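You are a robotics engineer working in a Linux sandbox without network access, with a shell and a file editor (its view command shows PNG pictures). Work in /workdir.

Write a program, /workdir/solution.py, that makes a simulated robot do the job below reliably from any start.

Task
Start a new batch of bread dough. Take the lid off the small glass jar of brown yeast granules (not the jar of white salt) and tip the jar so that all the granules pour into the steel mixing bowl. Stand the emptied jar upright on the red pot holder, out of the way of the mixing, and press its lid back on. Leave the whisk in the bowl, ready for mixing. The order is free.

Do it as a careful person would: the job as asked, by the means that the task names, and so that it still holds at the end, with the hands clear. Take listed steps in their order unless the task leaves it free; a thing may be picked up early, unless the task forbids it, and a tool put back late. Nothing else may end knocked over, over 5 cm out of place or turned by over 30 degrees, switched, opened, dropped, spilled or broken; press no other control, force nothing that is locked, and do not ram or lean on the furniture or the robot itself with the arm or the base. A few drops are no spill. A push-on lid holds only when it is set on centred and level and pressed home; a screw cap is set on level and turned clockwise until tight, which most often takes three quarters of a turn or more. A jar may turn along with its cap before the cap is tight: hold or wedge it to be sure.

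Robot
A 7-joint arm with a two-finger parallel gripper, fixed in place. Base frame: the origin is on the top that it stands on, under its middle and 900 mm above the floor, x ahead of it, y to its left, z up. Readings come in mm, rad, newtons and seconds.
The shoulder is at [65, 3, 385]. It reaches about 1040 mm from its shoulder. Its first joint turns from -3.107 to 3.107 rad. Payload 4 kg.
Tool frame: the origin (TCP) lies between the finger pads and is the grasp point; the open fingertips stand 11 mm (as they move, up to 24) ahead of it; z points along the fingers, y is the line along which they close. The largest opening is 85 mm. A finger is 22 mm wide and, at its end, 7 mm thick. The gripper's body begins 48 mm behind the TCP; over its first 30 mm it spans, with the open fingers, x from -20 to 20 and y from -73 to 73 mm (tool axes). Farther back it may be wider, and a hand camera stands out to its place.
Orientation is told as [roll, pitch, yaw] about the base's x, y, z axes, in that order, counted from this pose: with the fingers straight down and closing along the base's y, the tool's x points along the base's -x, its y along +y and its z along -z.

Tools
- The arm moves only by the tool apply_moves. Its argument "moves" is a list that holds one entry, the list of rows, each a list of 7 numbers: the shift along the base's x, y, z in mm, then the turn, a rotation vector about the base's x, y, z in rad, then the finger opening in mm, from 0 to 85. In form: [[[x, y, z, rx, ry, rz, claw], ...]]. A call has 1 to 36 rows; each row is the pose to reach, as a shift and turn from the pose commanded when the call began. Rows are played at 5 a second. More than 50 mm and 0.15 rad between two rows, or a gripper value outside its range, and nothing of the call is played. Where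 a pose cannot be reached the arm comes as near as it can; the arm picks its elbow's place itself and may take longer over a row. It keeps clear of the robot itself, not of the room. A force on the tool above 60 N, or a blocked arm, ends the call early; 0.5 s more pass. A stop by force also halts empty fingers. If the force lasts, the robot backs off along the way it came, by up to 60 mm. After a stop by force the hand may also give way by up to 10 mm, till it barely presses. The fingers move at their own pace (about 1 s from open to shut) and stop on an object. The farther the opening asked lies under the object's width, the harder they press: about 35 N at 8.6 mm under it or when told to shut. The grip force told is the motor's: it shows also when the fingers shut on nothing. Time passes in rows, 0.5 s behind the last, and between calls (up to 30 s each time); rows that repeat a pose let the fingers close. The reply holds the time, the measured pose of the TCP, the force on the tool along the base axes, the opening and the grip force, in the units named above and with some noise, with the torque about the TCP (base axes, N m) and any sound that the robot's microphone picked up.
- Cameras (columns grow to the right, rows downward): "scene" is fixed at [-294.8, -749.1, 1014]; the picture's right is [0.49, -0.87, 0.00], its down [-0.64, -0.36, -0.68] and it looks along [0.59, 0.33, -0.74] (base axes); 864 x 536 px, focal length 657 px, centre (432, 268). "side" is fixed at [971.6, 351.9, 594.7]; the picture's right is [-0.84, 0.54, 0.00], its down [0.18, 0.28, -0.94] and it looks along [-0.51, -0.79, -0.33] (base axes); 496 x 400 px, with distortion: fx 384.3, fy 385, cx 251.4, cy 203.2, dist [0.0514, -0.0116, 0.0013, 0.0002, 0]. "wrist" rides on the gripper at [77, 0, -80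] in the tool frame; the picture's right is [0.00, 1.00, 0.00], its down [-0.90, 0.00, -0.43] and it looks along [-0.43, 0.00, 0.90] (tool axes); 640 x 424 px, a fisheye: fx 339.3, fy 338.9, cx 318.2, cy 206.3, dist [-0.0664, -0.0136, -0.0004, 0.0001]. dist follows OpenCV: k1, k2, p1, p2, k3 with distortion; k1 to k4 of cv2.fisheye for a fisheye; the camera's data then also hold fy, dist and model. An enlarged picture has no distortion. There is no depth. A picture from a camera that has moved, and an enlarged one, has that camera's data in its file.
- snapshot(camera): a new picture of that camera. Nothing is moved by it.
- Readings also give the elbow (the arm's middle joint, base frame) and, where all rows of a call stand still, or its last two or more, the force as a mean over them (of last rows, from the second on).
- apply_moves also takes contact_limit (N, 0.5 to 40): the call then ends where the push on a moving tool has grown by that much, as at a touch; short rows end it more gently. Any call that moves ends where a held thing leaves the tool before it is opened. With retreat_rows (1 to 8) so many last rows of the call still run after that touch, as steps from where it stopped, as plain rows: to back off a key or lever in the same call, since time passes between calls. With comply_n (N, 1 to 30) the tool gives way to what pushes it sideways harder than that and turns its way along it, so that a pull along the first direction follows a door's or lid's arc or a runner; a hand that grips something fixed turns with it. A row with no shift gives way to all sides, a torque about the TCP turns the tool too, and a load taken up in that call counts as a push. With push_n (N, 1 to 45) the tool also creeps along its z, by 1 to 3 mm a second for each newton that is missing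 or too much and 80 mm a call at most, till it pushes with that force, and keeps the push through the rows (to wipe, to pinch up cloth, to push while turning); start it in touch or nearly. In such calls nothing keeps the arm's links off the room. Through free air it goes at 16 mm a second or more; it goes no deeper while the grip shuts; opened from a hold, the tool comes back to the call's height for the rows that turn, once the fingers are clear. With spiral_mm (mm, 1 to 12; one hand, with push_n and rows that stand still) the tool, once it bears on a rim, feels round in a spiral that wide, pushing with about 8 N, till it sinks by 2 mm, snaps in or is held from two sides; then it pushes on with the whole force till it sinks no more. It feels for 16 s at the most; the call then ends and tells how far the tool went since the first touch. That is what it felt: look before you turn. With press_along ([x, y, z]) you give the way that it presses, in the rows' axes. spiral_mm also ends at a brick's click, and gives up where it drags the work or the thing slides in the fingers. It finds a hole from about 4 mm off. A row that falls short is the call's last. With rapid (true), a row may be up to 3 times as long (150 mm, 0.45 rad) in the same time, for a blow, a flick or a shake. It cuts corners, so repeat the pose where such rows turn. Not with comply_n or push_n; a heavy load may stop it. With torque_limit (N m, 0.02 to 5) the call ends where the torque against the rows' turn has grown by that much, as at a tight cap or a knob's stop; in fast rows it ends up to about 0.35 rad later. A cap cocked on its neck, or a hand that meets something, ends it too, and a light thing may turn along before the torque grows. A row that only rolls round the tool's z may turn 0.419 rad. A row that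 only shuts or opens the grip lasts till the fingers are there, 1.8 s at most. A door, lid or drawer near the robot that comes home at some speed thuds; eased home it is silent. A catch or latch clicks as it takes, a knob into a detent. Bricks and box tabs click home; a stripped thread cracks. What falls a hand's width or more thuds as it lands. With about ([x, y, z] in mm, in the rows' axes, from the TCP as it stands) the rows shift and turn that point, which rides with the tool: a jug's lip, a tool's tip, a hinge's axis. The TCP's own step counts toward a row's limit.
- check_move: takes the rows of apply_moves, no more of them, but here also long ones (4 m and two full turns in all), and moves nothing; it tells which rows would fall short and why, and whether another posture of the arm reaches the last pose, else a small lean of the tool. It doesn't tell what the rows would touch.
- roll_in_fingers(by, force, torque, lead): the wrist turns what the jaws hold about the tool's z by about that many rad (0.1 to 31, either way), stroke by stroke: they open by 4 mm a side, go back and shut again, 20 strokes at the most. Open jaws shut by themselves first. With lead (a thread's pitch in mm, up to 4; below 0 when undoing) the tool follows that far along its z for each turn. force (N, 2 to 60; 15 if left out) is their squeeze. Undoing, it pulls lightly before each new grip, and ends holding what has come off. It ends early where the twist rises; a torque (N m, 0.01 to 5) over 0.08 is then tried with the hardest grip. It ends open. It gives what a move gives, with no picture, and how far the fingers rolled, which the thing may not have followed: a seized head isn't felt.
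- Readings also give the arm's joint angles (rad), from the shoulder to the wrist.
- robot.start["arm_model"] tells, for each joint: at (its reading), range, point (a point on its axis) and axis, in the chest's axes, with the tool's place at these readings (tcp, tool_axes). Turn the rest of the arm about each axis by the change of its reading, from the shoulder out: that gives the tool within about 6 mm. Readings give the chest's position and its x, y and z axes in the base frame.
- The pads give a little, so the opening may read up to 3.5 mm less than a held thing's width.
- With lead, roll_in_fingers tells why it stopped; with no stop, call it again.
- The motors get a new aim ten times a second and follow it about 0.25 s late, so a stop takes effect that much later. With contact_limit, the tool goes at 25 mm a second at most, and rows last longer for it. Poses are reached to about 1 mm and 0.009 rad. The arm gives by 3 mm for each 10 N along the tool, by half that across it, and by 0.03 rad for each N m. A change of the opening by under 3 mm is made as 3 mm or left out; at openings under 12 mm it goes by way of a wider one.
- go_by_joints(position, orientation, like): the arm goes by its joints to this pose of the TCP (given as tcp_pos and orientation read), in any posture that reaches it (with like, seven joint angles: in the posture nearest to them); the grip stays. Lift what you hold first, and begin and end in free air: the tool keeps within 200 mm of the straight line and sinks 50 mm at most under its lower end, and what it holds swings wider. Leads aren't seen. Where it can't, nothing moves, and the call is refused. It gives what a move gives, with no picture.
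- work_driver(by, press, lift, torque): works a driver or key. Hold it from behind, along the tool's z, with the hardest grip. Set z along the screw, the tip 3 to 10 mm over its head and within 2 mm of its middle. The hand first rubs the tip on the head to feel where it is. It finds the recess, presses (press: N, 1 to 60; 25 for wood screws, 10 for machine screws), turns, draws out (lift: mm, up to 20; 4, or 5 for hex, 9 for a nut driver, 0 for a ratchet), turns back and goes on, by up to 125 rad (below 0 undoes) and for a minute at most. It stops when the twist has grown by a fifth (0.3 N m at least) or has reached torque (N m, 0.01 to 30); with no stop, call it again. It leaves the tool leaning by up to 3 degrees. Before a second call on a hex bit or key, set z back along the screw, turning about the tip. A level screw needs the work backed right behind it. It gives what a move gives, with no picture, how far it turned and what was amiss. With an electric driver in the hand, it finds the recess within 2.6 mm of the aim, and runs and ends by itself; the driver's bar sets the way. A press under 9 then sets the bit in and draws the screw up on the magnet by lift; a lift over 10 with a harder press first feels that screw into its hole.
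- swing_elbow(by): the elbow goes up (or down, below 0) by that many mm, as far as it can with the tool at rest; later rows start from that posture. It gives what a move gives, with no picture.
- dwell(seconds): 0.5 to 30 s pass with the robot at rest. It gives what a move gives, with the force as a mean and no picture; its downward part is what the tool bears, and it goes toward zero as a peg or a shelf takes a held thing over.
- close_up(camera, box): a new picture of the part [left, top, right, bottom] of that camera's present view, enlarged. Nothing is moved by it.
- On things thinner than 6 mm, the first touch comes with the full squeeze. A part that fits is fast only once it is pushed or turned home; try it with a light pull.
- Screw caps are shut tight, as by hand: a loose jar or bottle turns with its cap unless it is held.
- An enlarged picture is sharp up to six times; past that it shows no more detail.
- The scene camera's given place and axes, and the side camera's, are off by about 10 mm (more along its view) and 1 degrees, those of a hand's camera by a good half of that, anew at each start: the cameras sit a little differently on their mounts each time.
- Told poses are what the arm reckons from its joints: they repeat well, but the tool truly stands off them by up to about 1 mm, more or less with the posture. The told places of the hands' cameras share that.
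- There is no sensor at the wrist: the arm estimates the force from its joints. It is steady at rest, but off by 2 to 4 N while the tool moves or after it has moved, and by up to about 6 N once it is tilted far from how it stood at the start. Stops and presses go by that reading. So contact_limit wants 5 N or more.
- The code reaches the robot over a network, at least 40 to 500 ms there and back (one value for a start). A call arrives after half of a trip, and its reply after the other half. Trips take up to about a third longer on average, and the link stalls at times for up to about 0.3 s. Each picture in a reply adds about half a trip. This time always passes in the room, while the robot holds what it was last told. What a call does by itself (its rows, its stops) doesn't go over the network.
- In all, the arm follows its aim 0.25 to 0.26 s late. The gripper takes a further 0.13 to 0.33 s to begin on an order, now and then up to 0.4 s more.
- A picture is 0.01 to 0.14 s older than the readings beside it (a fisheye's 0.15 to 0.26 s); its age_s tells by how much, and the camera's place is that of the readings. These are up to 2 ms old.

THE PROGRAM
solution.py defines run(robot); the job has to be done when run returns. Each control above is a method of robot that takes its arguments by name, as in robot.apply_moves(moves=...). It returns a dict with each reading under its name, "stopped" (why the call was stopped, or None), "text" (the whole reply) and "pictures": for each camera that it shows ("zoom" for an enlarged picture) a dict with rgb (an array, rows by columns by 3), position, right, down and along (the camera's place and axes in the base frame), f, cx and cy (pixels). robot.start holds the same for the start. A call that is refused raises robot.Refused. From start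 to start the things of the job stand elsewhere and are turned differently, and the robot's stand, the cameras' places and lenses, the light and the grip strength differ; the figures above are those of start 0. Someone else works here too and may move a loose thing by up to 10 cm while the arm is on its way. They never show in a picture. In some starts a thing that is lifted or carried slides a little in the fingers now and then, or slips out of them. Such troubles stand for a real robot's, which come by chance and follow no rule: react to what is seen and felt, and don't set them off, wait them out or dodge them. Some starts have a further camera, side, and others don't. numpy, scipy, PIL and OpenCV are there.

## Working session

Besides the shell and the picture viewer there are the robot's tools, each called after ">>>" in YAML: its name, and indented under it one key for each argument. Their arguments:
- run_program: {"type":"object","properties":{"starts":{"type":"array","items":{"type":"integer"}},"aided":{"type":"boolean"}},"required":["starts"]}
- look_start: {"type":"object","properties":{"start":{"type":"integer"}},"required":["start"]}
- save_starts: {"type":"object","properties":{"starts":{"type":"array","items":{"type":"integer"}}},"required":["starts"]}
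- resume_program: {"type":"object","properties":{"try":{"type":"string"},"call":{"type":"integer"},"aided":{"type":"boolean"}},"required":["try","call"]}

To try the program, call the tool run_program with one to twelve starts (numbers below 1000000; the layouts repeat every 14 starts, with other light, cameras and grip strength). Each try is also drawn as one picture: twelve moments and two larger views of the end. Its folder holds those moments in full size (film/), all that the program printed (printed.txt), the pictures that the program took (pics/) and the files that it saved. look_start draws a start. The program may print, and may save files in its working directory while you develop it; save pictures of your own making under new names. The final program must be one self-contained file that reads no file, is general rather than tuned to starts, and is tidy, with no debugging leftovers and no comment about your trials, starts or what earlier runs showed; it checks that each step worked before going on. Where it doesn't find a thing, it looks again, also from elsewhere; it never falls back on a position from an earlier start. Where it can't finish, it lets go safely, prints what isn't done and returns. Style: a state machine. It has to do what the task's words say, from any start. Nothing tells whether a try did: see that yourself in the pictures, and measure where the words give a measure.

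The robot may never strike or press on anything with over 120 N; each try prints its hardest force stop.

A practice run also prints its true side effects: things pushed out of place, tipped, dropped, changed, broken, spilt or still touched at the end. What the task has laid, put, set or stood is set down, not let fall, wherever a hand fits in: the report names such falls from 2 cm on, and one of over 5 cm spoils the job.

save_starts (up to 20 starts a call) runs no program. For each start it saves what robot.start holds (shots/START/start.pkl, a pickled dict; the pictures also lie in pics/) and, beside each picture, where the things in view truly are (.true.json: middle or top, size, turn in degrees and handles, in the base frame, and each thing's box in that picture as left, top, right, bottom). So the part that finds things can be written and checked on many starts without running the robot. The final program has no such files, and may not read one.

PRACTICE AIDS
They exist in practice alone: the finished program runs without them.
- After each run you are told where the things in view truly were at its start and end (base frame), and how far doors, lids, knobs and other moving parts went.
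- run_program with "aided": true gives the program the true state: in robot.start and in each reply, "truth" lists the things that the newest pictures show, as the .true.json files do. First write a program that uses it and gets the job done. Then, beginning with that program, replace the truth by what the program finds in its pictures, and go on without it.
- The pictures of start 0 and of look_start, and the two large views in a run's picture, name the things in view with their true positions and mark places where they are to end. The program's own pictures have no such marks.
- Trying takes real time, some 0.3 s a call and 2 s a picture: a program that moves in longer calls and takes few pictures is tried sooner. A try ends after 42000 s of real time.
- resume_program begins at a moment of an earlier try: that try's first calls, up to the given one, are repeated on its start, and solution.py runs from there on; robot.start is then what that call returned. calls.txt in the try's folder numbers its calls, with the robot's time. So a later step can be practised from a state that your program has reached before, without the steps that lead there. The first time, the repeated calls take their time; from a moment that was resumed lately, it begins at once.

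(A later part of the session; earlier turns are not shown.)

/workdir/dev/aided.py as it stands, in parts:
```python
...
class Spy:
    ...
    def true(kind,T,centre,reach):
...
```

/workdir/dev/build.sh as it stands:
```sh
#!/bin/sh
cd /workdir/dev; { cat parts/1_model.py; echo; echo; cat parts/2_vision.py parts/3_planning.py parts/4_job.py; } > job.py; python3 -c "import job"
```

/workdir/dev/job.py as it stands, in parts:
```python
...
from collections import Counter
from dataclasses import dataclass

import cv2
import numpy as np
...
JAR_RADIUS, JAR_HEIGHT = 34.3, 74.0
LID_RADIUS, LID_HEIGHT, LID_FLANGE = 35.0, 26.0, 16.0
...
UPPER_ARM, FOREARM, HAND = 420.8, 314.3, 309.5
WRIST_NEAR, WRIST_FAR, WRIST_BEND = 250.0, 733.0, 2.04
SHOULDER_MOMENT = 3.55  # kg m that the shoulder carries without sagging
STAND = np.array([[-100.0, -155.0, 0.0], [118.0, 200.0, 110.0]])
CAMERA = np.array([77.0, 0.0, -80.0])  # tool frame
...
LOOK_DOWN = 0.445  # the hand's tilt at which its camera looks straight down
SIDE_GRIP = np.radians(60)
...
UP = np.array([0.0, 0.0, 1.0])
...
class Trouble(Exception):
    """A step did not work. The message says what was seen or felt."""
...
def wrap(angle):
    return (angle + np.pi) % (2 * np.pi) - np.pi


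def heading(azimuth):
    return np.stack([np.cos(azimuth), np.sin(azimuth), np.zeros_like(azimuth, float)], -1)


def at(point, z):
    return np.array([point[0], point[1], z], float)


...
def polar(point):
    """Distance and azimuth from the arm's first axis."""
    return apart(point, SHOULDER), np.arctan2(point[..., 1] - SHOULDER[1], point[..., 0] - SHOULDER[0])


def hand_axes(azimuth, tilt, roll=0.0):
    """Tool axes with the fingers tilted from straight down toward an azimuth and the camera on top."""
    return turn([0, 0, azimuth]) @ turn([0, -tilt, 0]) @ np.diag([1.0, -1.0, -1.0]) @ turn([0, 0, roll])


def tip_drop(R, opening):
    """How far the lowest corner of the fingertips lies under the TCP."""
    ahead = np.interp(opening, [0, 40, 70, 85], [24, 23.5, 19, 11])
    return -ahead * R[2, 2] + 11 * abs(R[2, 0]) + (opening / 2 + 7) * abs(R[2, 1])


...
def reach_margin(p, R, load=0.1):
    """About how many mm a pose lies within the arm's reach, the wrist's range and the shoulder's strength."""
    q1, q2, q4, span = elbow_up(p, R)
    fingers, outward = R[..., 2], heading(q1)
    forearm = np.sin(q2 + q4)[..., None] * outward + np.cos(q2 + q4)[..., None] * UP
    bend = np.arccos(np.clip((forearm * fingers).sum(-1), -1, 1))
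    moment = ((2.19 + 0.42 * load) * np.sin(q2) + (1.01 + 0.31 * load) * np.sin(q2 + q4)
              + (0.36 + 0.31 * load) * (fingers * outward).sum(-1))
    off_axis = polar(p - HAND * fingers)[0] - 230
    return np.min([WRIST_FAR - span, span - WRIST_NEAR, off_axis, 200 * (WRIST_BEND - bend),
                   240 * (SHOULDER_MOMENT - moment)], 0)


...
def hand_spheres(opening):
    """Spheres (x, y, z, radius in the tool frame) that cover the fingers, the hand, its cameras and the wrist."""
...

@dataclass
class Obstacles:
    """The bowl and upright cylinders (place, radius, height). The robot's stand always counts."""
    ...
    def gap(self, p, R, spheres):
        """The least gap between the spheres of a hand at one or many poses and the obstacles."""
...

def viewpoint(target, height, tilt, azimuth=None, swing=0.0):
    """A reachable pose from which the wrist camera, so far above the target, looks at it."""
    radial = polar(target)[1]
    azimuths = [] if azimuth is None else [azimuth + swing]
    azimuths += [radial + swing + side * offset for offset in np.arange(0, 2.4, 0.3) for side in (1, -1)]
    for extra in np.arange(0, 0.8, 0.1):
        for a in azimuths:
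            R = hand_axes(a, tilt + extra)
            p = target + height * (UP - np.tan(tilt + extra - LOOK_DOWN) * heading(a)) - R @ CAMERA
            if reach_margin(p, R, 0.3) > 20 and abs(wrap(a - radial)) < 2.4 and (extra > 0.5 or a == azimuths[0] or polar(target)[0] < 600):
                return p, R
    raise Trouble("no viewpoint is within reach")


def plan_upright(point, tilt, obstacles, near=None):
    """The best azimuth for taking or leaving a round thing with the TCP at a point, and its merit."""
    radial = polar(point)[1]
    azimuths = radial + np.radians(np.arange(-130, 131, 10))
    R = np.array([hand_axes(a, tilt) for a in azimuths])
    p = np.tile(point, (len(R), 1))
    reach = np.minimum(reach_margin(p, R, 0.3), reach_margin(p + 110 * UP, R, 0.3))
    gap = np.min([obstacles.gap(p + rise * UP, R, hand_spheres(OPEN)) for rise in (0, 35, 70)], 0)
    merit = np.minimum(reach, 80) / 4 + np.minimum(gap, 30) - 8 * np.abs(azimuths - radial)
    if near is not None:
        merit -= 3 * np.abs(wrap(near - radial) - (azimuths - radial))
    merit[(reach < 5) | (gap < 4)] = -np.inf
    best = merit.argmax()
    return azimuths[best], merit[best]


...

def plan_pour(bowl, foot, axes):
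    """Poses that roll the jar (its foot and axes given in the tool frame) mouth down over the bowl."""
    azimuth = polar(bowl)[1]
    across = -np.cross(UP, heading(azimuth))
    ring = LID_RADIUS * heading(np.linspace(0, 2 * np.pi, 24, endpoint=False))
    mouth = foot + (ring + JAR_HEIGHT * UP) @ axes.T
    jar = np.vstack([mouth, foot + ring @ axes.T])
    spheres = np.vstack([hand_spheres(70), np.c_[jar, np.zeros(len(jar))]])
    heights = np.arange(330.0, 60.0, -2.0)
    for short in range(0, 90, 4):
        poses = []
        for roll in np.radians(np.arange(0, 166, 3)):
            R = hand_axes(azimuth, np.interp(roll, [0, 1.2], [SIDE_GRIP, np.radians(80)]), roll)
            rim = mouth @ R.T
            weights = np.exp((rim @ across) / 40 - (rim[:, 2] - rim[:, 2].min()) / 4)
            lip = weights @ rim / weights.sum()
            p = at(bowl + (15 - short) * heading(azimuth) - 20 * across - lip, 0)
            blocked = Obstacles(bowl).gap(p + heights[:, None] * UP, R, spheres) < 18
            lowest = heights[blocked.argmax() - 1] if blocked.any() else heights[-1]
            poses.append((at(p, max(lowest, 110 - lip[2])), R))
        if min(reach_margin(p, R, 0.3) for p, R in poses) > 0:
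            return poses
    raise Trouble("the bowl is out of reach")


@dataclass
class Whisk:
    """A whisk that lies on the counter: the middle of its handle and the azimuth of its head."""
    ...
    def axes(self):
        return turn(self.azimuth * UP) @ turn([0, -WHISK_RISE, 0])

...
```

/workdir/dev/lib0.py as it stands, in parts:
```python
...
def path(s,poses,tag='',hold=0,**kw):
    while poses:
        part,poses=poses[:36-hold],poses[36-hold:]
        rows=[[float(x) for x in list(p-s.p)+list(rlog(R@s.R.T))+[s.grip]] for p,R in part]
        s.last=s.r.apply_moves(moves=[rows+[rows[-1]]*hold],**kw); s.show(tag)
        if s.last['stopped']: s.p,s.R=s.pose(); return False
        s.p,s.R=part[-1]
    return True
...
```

View /tmp/v/a.png

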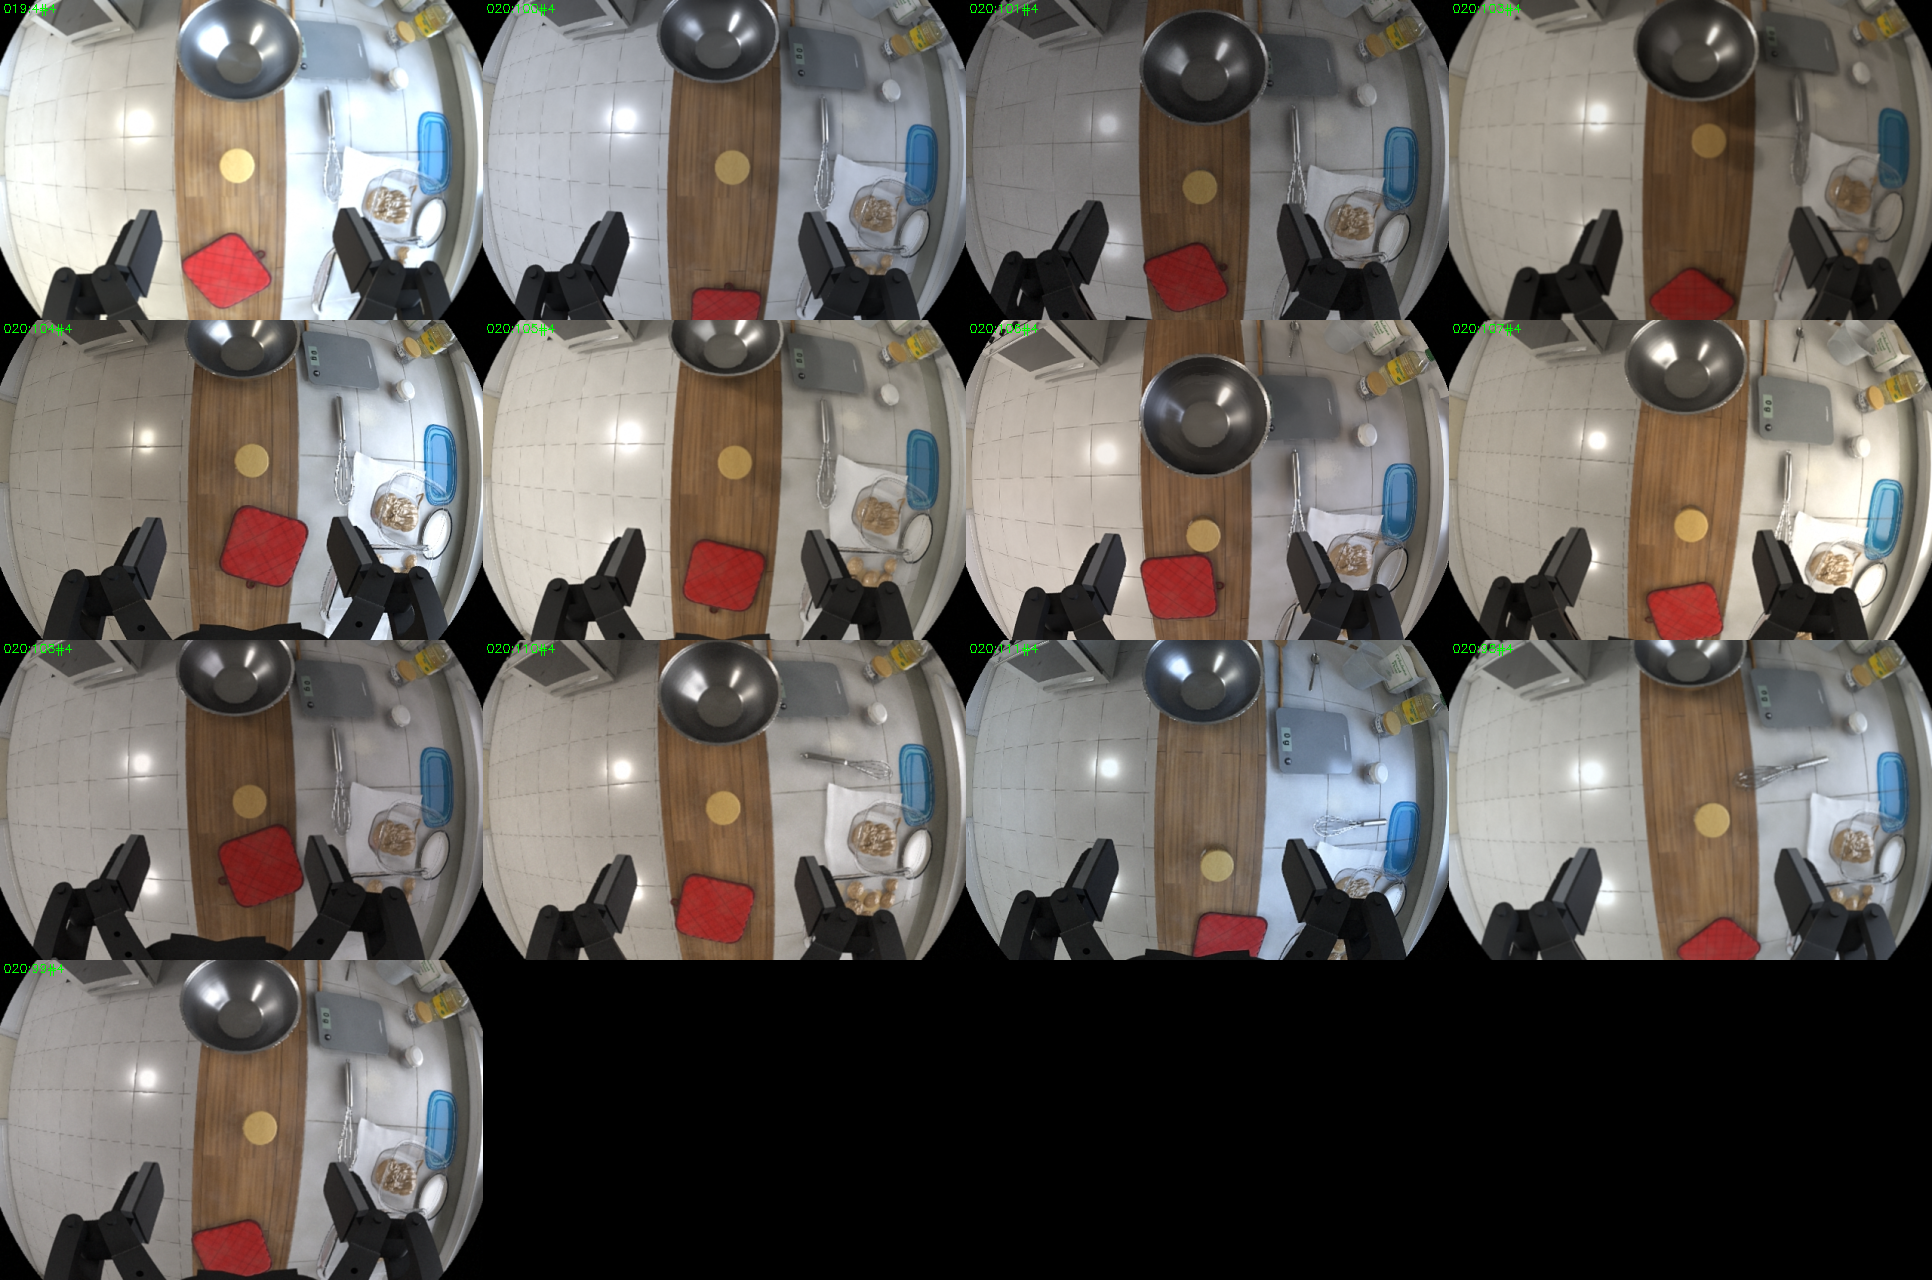

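```bash
cd /workdir/dev; python3 - <<'E'
import re
def sub(f,a,b):
    s=open(f).read(); assert s.count(a)==1,(f,a,s.count(a)); open(f,'w').write(s.replace(a,b))
f='parts/1_model.py'
sub(f,"SHOULDER_MOMENT = 3.55","SHOULDER_MOMENT = 3.58")
sub(f,"off_axis = polar(p - HAND * fingers)[0] - 230","off_axis = np.minimum(polar(p - HAND * fingers)[0] - 230, polar(p)[0] - 195)")
sub(f,'''def tip_drop(R, opening):
    """How far the lowest corner of the fingertips lies under the TCP."""
    ahead = np.interp(opening, [0, 40, 70, 85], [24, 23.5, 19, 11])
    return -ahead * R[2, 2]''','''def tip_ahead(opening):
    return np.interp(opening, [0, 40, 70, 85], [24, 23.5, 19, 11])


def tip_drop(R, opening):
    """How far the lowest corner of the fingertips lies under the TCP."""
    return -tip_ahead(opening) * R[2, 2]''')
E
sh build.sh; python3 - <<'E'
import sys; sys.path.insert(0,'/workdir/dev')
from job import *
import pickle,json,glob
np.set_printoptions(precision=1,suppress=True,linewidth=170)
for s in range(14):
    T={}
    for f in glob.glob(f'/workdir/shots/{s}/pics/*.true.json'):
        d=json.load(open(f)); d=d if isinstance(d,list) else d.get('things',d)
        for t in d: T[t['name']]=t
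    print(s,*[f"{n[-6:]} r{polar(np.array(T[n]['centre']))[0]:.0f} a{np.degrees(polar(np.array(T[n]['centre']))[1]):.0f}" for n in ('pot holder','dried yeast jar','steel mixing bowl','whisk') if n in T])
R0=hand_axes(0,SIDE_GRIP); p0=np.array([0,0,39.])-2*R0[:,2]; foot,axes=R0.T@(-p0),R0.T
ring = LID_RADIUS * heading(np.linspace(0, 2 * np.pi, 24, endpoint=False))
mouth = foot + (ring + JAR_HEIGHT * UP) @ axes.T
for tilt in (70,75,80,85):
  for yaw in (-24,-12,0,12,24):
    out=[]
    for roll in (40,60,80,100,130,165):
        R=hand_axes(np.radians(yaw),np.radians(tilt),np.radians(roll)); rim=mouth@R.T; across=np.array([0,-1,0.])
        w=np.exp((rim@across)/40-(rim[:,2]-rim[:,2].min())/4); lip=w@rim/w.sum()
        xs=np.arange(900,1150,1.); P=np.c_[xs,0*xs+20,0*xs+160]-lip
        ok=reach_margin(P,np.tile(R,(len(P),1,1)),0.3)>0
        out.append(xs[ok].max()-60 if ok.any() else 0)
    print(tilt,yaw,np.array(out), (R@axes)[:,2]*100)
E
```

```text
0 holder r243 a-72 st jar r614 a-54 g bowl r1010 a-49 whisk r763 a-67
1 holder r284 a7 st jar r640 a0 g bowl r913 a4 whisk r723 a-19
2 holder r233 a-1 st jar r640 a0 g bowl r933 a3 whisk r723 a-19
3 holder r333 a5 st jar r590 a0 g bowl r840 a-1 whisk r675 a-20
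4 holder r364 a3 st jar r640 a0 g bowl r890 a-1 whisk r723 a-19
5 holder r265 a2 st jar r690 a0 g bowl r893 a2 whisk r770 a-17
6 holder r471 a-4 st jar r690 a0 g bowl r983 a1 whisk r770 a-17
7 holder r389 a2 st jar r690 a0 g bowl r993 a2 whisk r770 a-17
8 holder r380 a8 st jar r540 a0 g bowl r790 a-1 whisk r629 a-21
9 holder r285 a54 st jar r559 a49 g bowl r910 a50 whisk r631 a28
10 holder r472 a-8 st jar r642 a-4 g bowl r941 a-2 whisk r740 a-22
11 holder r322 a4 st jar r590 a0 g bowl r840 a-1 whisk r675 a-20
12 holder r372 a0 st jar r642 a-4 g bowl r892 a-4 whisk r824 a-28
13 holder r249 a32 st jar r508 a44 g bowl r923 a47 whisk r705 a12
70 -24 [900. 900. 902. 908. 919. 931.] [-78.2  10.3 -61.5]
70 -12 [921. 921. 923. 927. 936. 946.] [-78.6  -6.2 -61.5]
70 0 [936. 936. 937. 939. 945. 953.] [-75.6 -22.4 -61.5]
70 12 [942. 943. 943. 943. 946. 951.] [-69.3 -37.6 -61.5]
70 24 [941. 942. 941. 939. 938. 940.] [-59.9 -51.2 -61.5]
75 -24 [901. 902. 906. 912. 925. 938.] [-73.    8.  -67.9]
75 -12 [921. 923. 926. 931. 942. 953.] [-73.1  -7.4 -67.9]
75 0 [935. 937. 940. 943. 950. 959.] [-69.9 -22.4 -67.9]
75 12 [942. 944. 946. 947. 950. 957.] [-63.8 -36.5 -67.9]
75 24 [941. 943. 944. 943. 942. 946.] [-54.8 -48.9 -67.9]
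80 -24 [901. 903. 908. 916. 930. 943.] [-67.4   5.5 -73.7]
80 -12 [921. 924. 928. 934. 946. 958.] [-67.   -8.7 -73.7]
80 0 [934. 938. 942. 946. 954. 965.] [-63.8 -22.4 -73.7]
80 12 [940. 945. 947. 949. 954. 962.] [-57.7 -35.2 -73.7]
80 24 [940. 944. 945. 945. 945. 950.] [-49.1 -46.4 -73.7]
85 -24 [902. 905. 910. 918. 933. 947.] [-61.3   2.7 -79. ]
85 -12 [920. 924. 930. 937. 949. 962.] [-60.5 -10.1 -79. ]
85 0 [933. 938. 942. 948. 957. 969.] [-57.1 -22.4 -79. ]
85 12 [939. 944. 948. 951. 956. 966.] [-51.2 -33.8 -79. ]
85 24 [938. 943. 946. 946. 947. 953.] [-43.  -43.7 -79. ]
```

```bash
cd /workdir/dev; cat > ed.py <<'E'
def sub(f,a,b):
    f='/workdir/dev/parts/'+f
    s=open(f).read(); assert s.count(a)==1,(f,a,s.count(a)); open(f,'w').write(s.replace(a,b))
def between(f,a,b,new):
    f='/workdir/dev/parts/'+f
    s=open(f).read(); assert s.count(a)==1,(f,a,s.count(a)); i=s.index(a); j=s.index(b,i+1) if b else len(s); open(f,'w').write(s[:i]+new+s[j:])
E
python3 - <<'E'
from ed import *
f='3_planning.py'
between(f,"def viewpoint(","def plan_upright",'''def viewpoint(target, height, tilt, azimuth):
    """A reachable pose, near the wanted tilt and azimuth, whose wrist camera looks at a target from so far above."""
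    radial = polar(target)[1]
    changes = sorted(product(np.arange(0, 0.8, 0.1), np.arange(-2.4, 2.5, 0.3)), key=lambda c: 4 * c[0] + abs(c[1]))
    for steeper, swing in changes:
        R = hand_axes(azimuth + swing, tilt + steeper)
        p = target + height * (UP - np.tan(tilt + steeper - LOOK_DOWN) * heading(azimuth + swing)) - R @ CAMERA
        if reach_margin(p, R, 0.3) > 20 and abs(wrap(azimuth + swing - radial)) < 2.3:
            return p, R
    raise Trouble("no viewpoint is within reach")


''')
between(f,"def plan_pour(","@dataclass\nclass Whisk:",'''def plan_pour(bowl, foot, axes):
    """Poses that roll the jar (its foot and axes given in the tool frame) mouth down, low over the bowl."""
    azimuth = polar(bowl)[1]
    across = -np.cross(UP, heading(azimuth))
    ring = LID_RADIUS * heading(np.linspace(0, 2 * np.pi, 24, endpoint=False))
    mouth = foot + (ring + JAR_HEIGHT * UP) @ axes.T
    jar = np.vstack([mouth, foot + (ring - 12 * UP) @ axes.T])
    spheres = np.vstack([hand_spheres(70), np.c_[jar, np.zeros(len(jar))]])
    heights, beyond = np.arange(330.0, 60.0, -2.0), np.arange(15.0, -150.0, -1.0)
    poses = []
    for roll in np.radians(np.arange(0, 166, 3)):
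        R = hand_axes(azimuth + 0.15, np.interp(roll, [0, 1.0], [SIDE_GRIP, np.radians(80)]), roll)
        rim = mouth @ R.T
        weights = np.exp((rim @ across) / 40 - (rim[:, 2] - rim[:, 2].min()) / 4)
        lip = weights @ rim / weights.sum()
        places = at(bowl - 20 * across - lip, 180) + beyond[:, None] * heading(azimuth)
        reached = reach_margin(places, R, 0.3) > 0
        if not reached.any() or (roll > 0.8 and beyond[reached.argmax()] < -88):
            raise Trouble("the bowl is out of reach")
        p = at(places[reached.argmax()], 0)
        blocked = Obstacles(bowl).gap(p + heights[:, None] * UP, R, spheres) < 16
        lowest = heights[blocked.argmax() - 1] if blocked.any() else heights[-1]
        poses.append((at(p, max(lowest, 110 - lip[2])), R))
    return poses


''')
sub('1_model.py',"from dataclasses import dataclass\n","from dataclasses import dataclass\nfrom itertools import product\n")
E
sh build.sh; python3 - <<'E'
import sys; sys.path.insert(0,'/workdir/dev')
from job import *
import time
np.set_printoptions(precision=1,suppress=True,linewidth=170)
R0=hand_axes(0,SIDE_GRIP); p0=np.array([0,0,39.])-2*R0[:,2]; foot,axes=R0.T@(-p0),R0.T
for r in (800,930,990,1010,1025):
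    t=time.time()
    try: P=plan_pour(np.array([60+r,0,125.]),foot,axes)
    except Trouble as e: print(r,e); continue
    print(r,round(time.time()-t,2),*[f"{p-[60+r,0,0]}" for p,R in P[::7]], max(np.linalg.norm(a[0]-b[0]) for a,b in zip(P,P[1:])), min(reach_margin(p,R,.3) for p,R in P))
E
```

```text
800 0.06 [ 13.3  33.8 142. ] [ 23.1  58.6 176. ] [ 27.6  64.6 178. ] [ 27.9  63.6 180. ] [ 26.   57.8 178. ] [ 24.  48. 178.] [ 20.9  36.4 190. ] [ 15.8  26.9 192. ] 18.209495950271723 117.79118522800147
930 0.06 [ 13.3  33.8 142. ] [ 20.1  58.6 176. ] [ 25.6  64.6 176. ] [ 26.9  63.6 180. ] [ 26.   57.8 178. ] [ 24.  48. 178.] [ 20.9  36.4 190. ] [ 15.8  26.9 192. ] 16.235323919249726 -2.767226208655842
990 0.05 [-46.7  33.8 144. ] [-39.9  58.6 184. ] [-34.4  64.6 186. ] [-33.1  63.6 188. ] [-32.   57.8 194. ] [-32.  48. 194.] [-32.1  36.4 198. ] [-32.2  26.9 218. ] 28.284327798291887 -2.6681724909949267
1010 0.05 [-66.7  33.8 186. ] [-59.9  58.6 194. ] [-54.4  64.6 194. ] [-53.1  63.6 192. ] [-52.   57.8 200. ] [-52.  48. 200.] [-52.1  36.4 194. ] [-52.2  26.9 212. ] 7.695890913673614 0.7962965988335924
1025 0.06 [-81.7  33.8 194. ] [-74.9  58.6 198. ] [-69.4  64.6 200. ] [-68.1  63.6 198. ] [-67.   57.8 202. ] [-67.  48. 202.] [-67.1  36.4 194. ] [-67.2  26.9 198. ] 6.574704324542976 0.6707139736342072
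```

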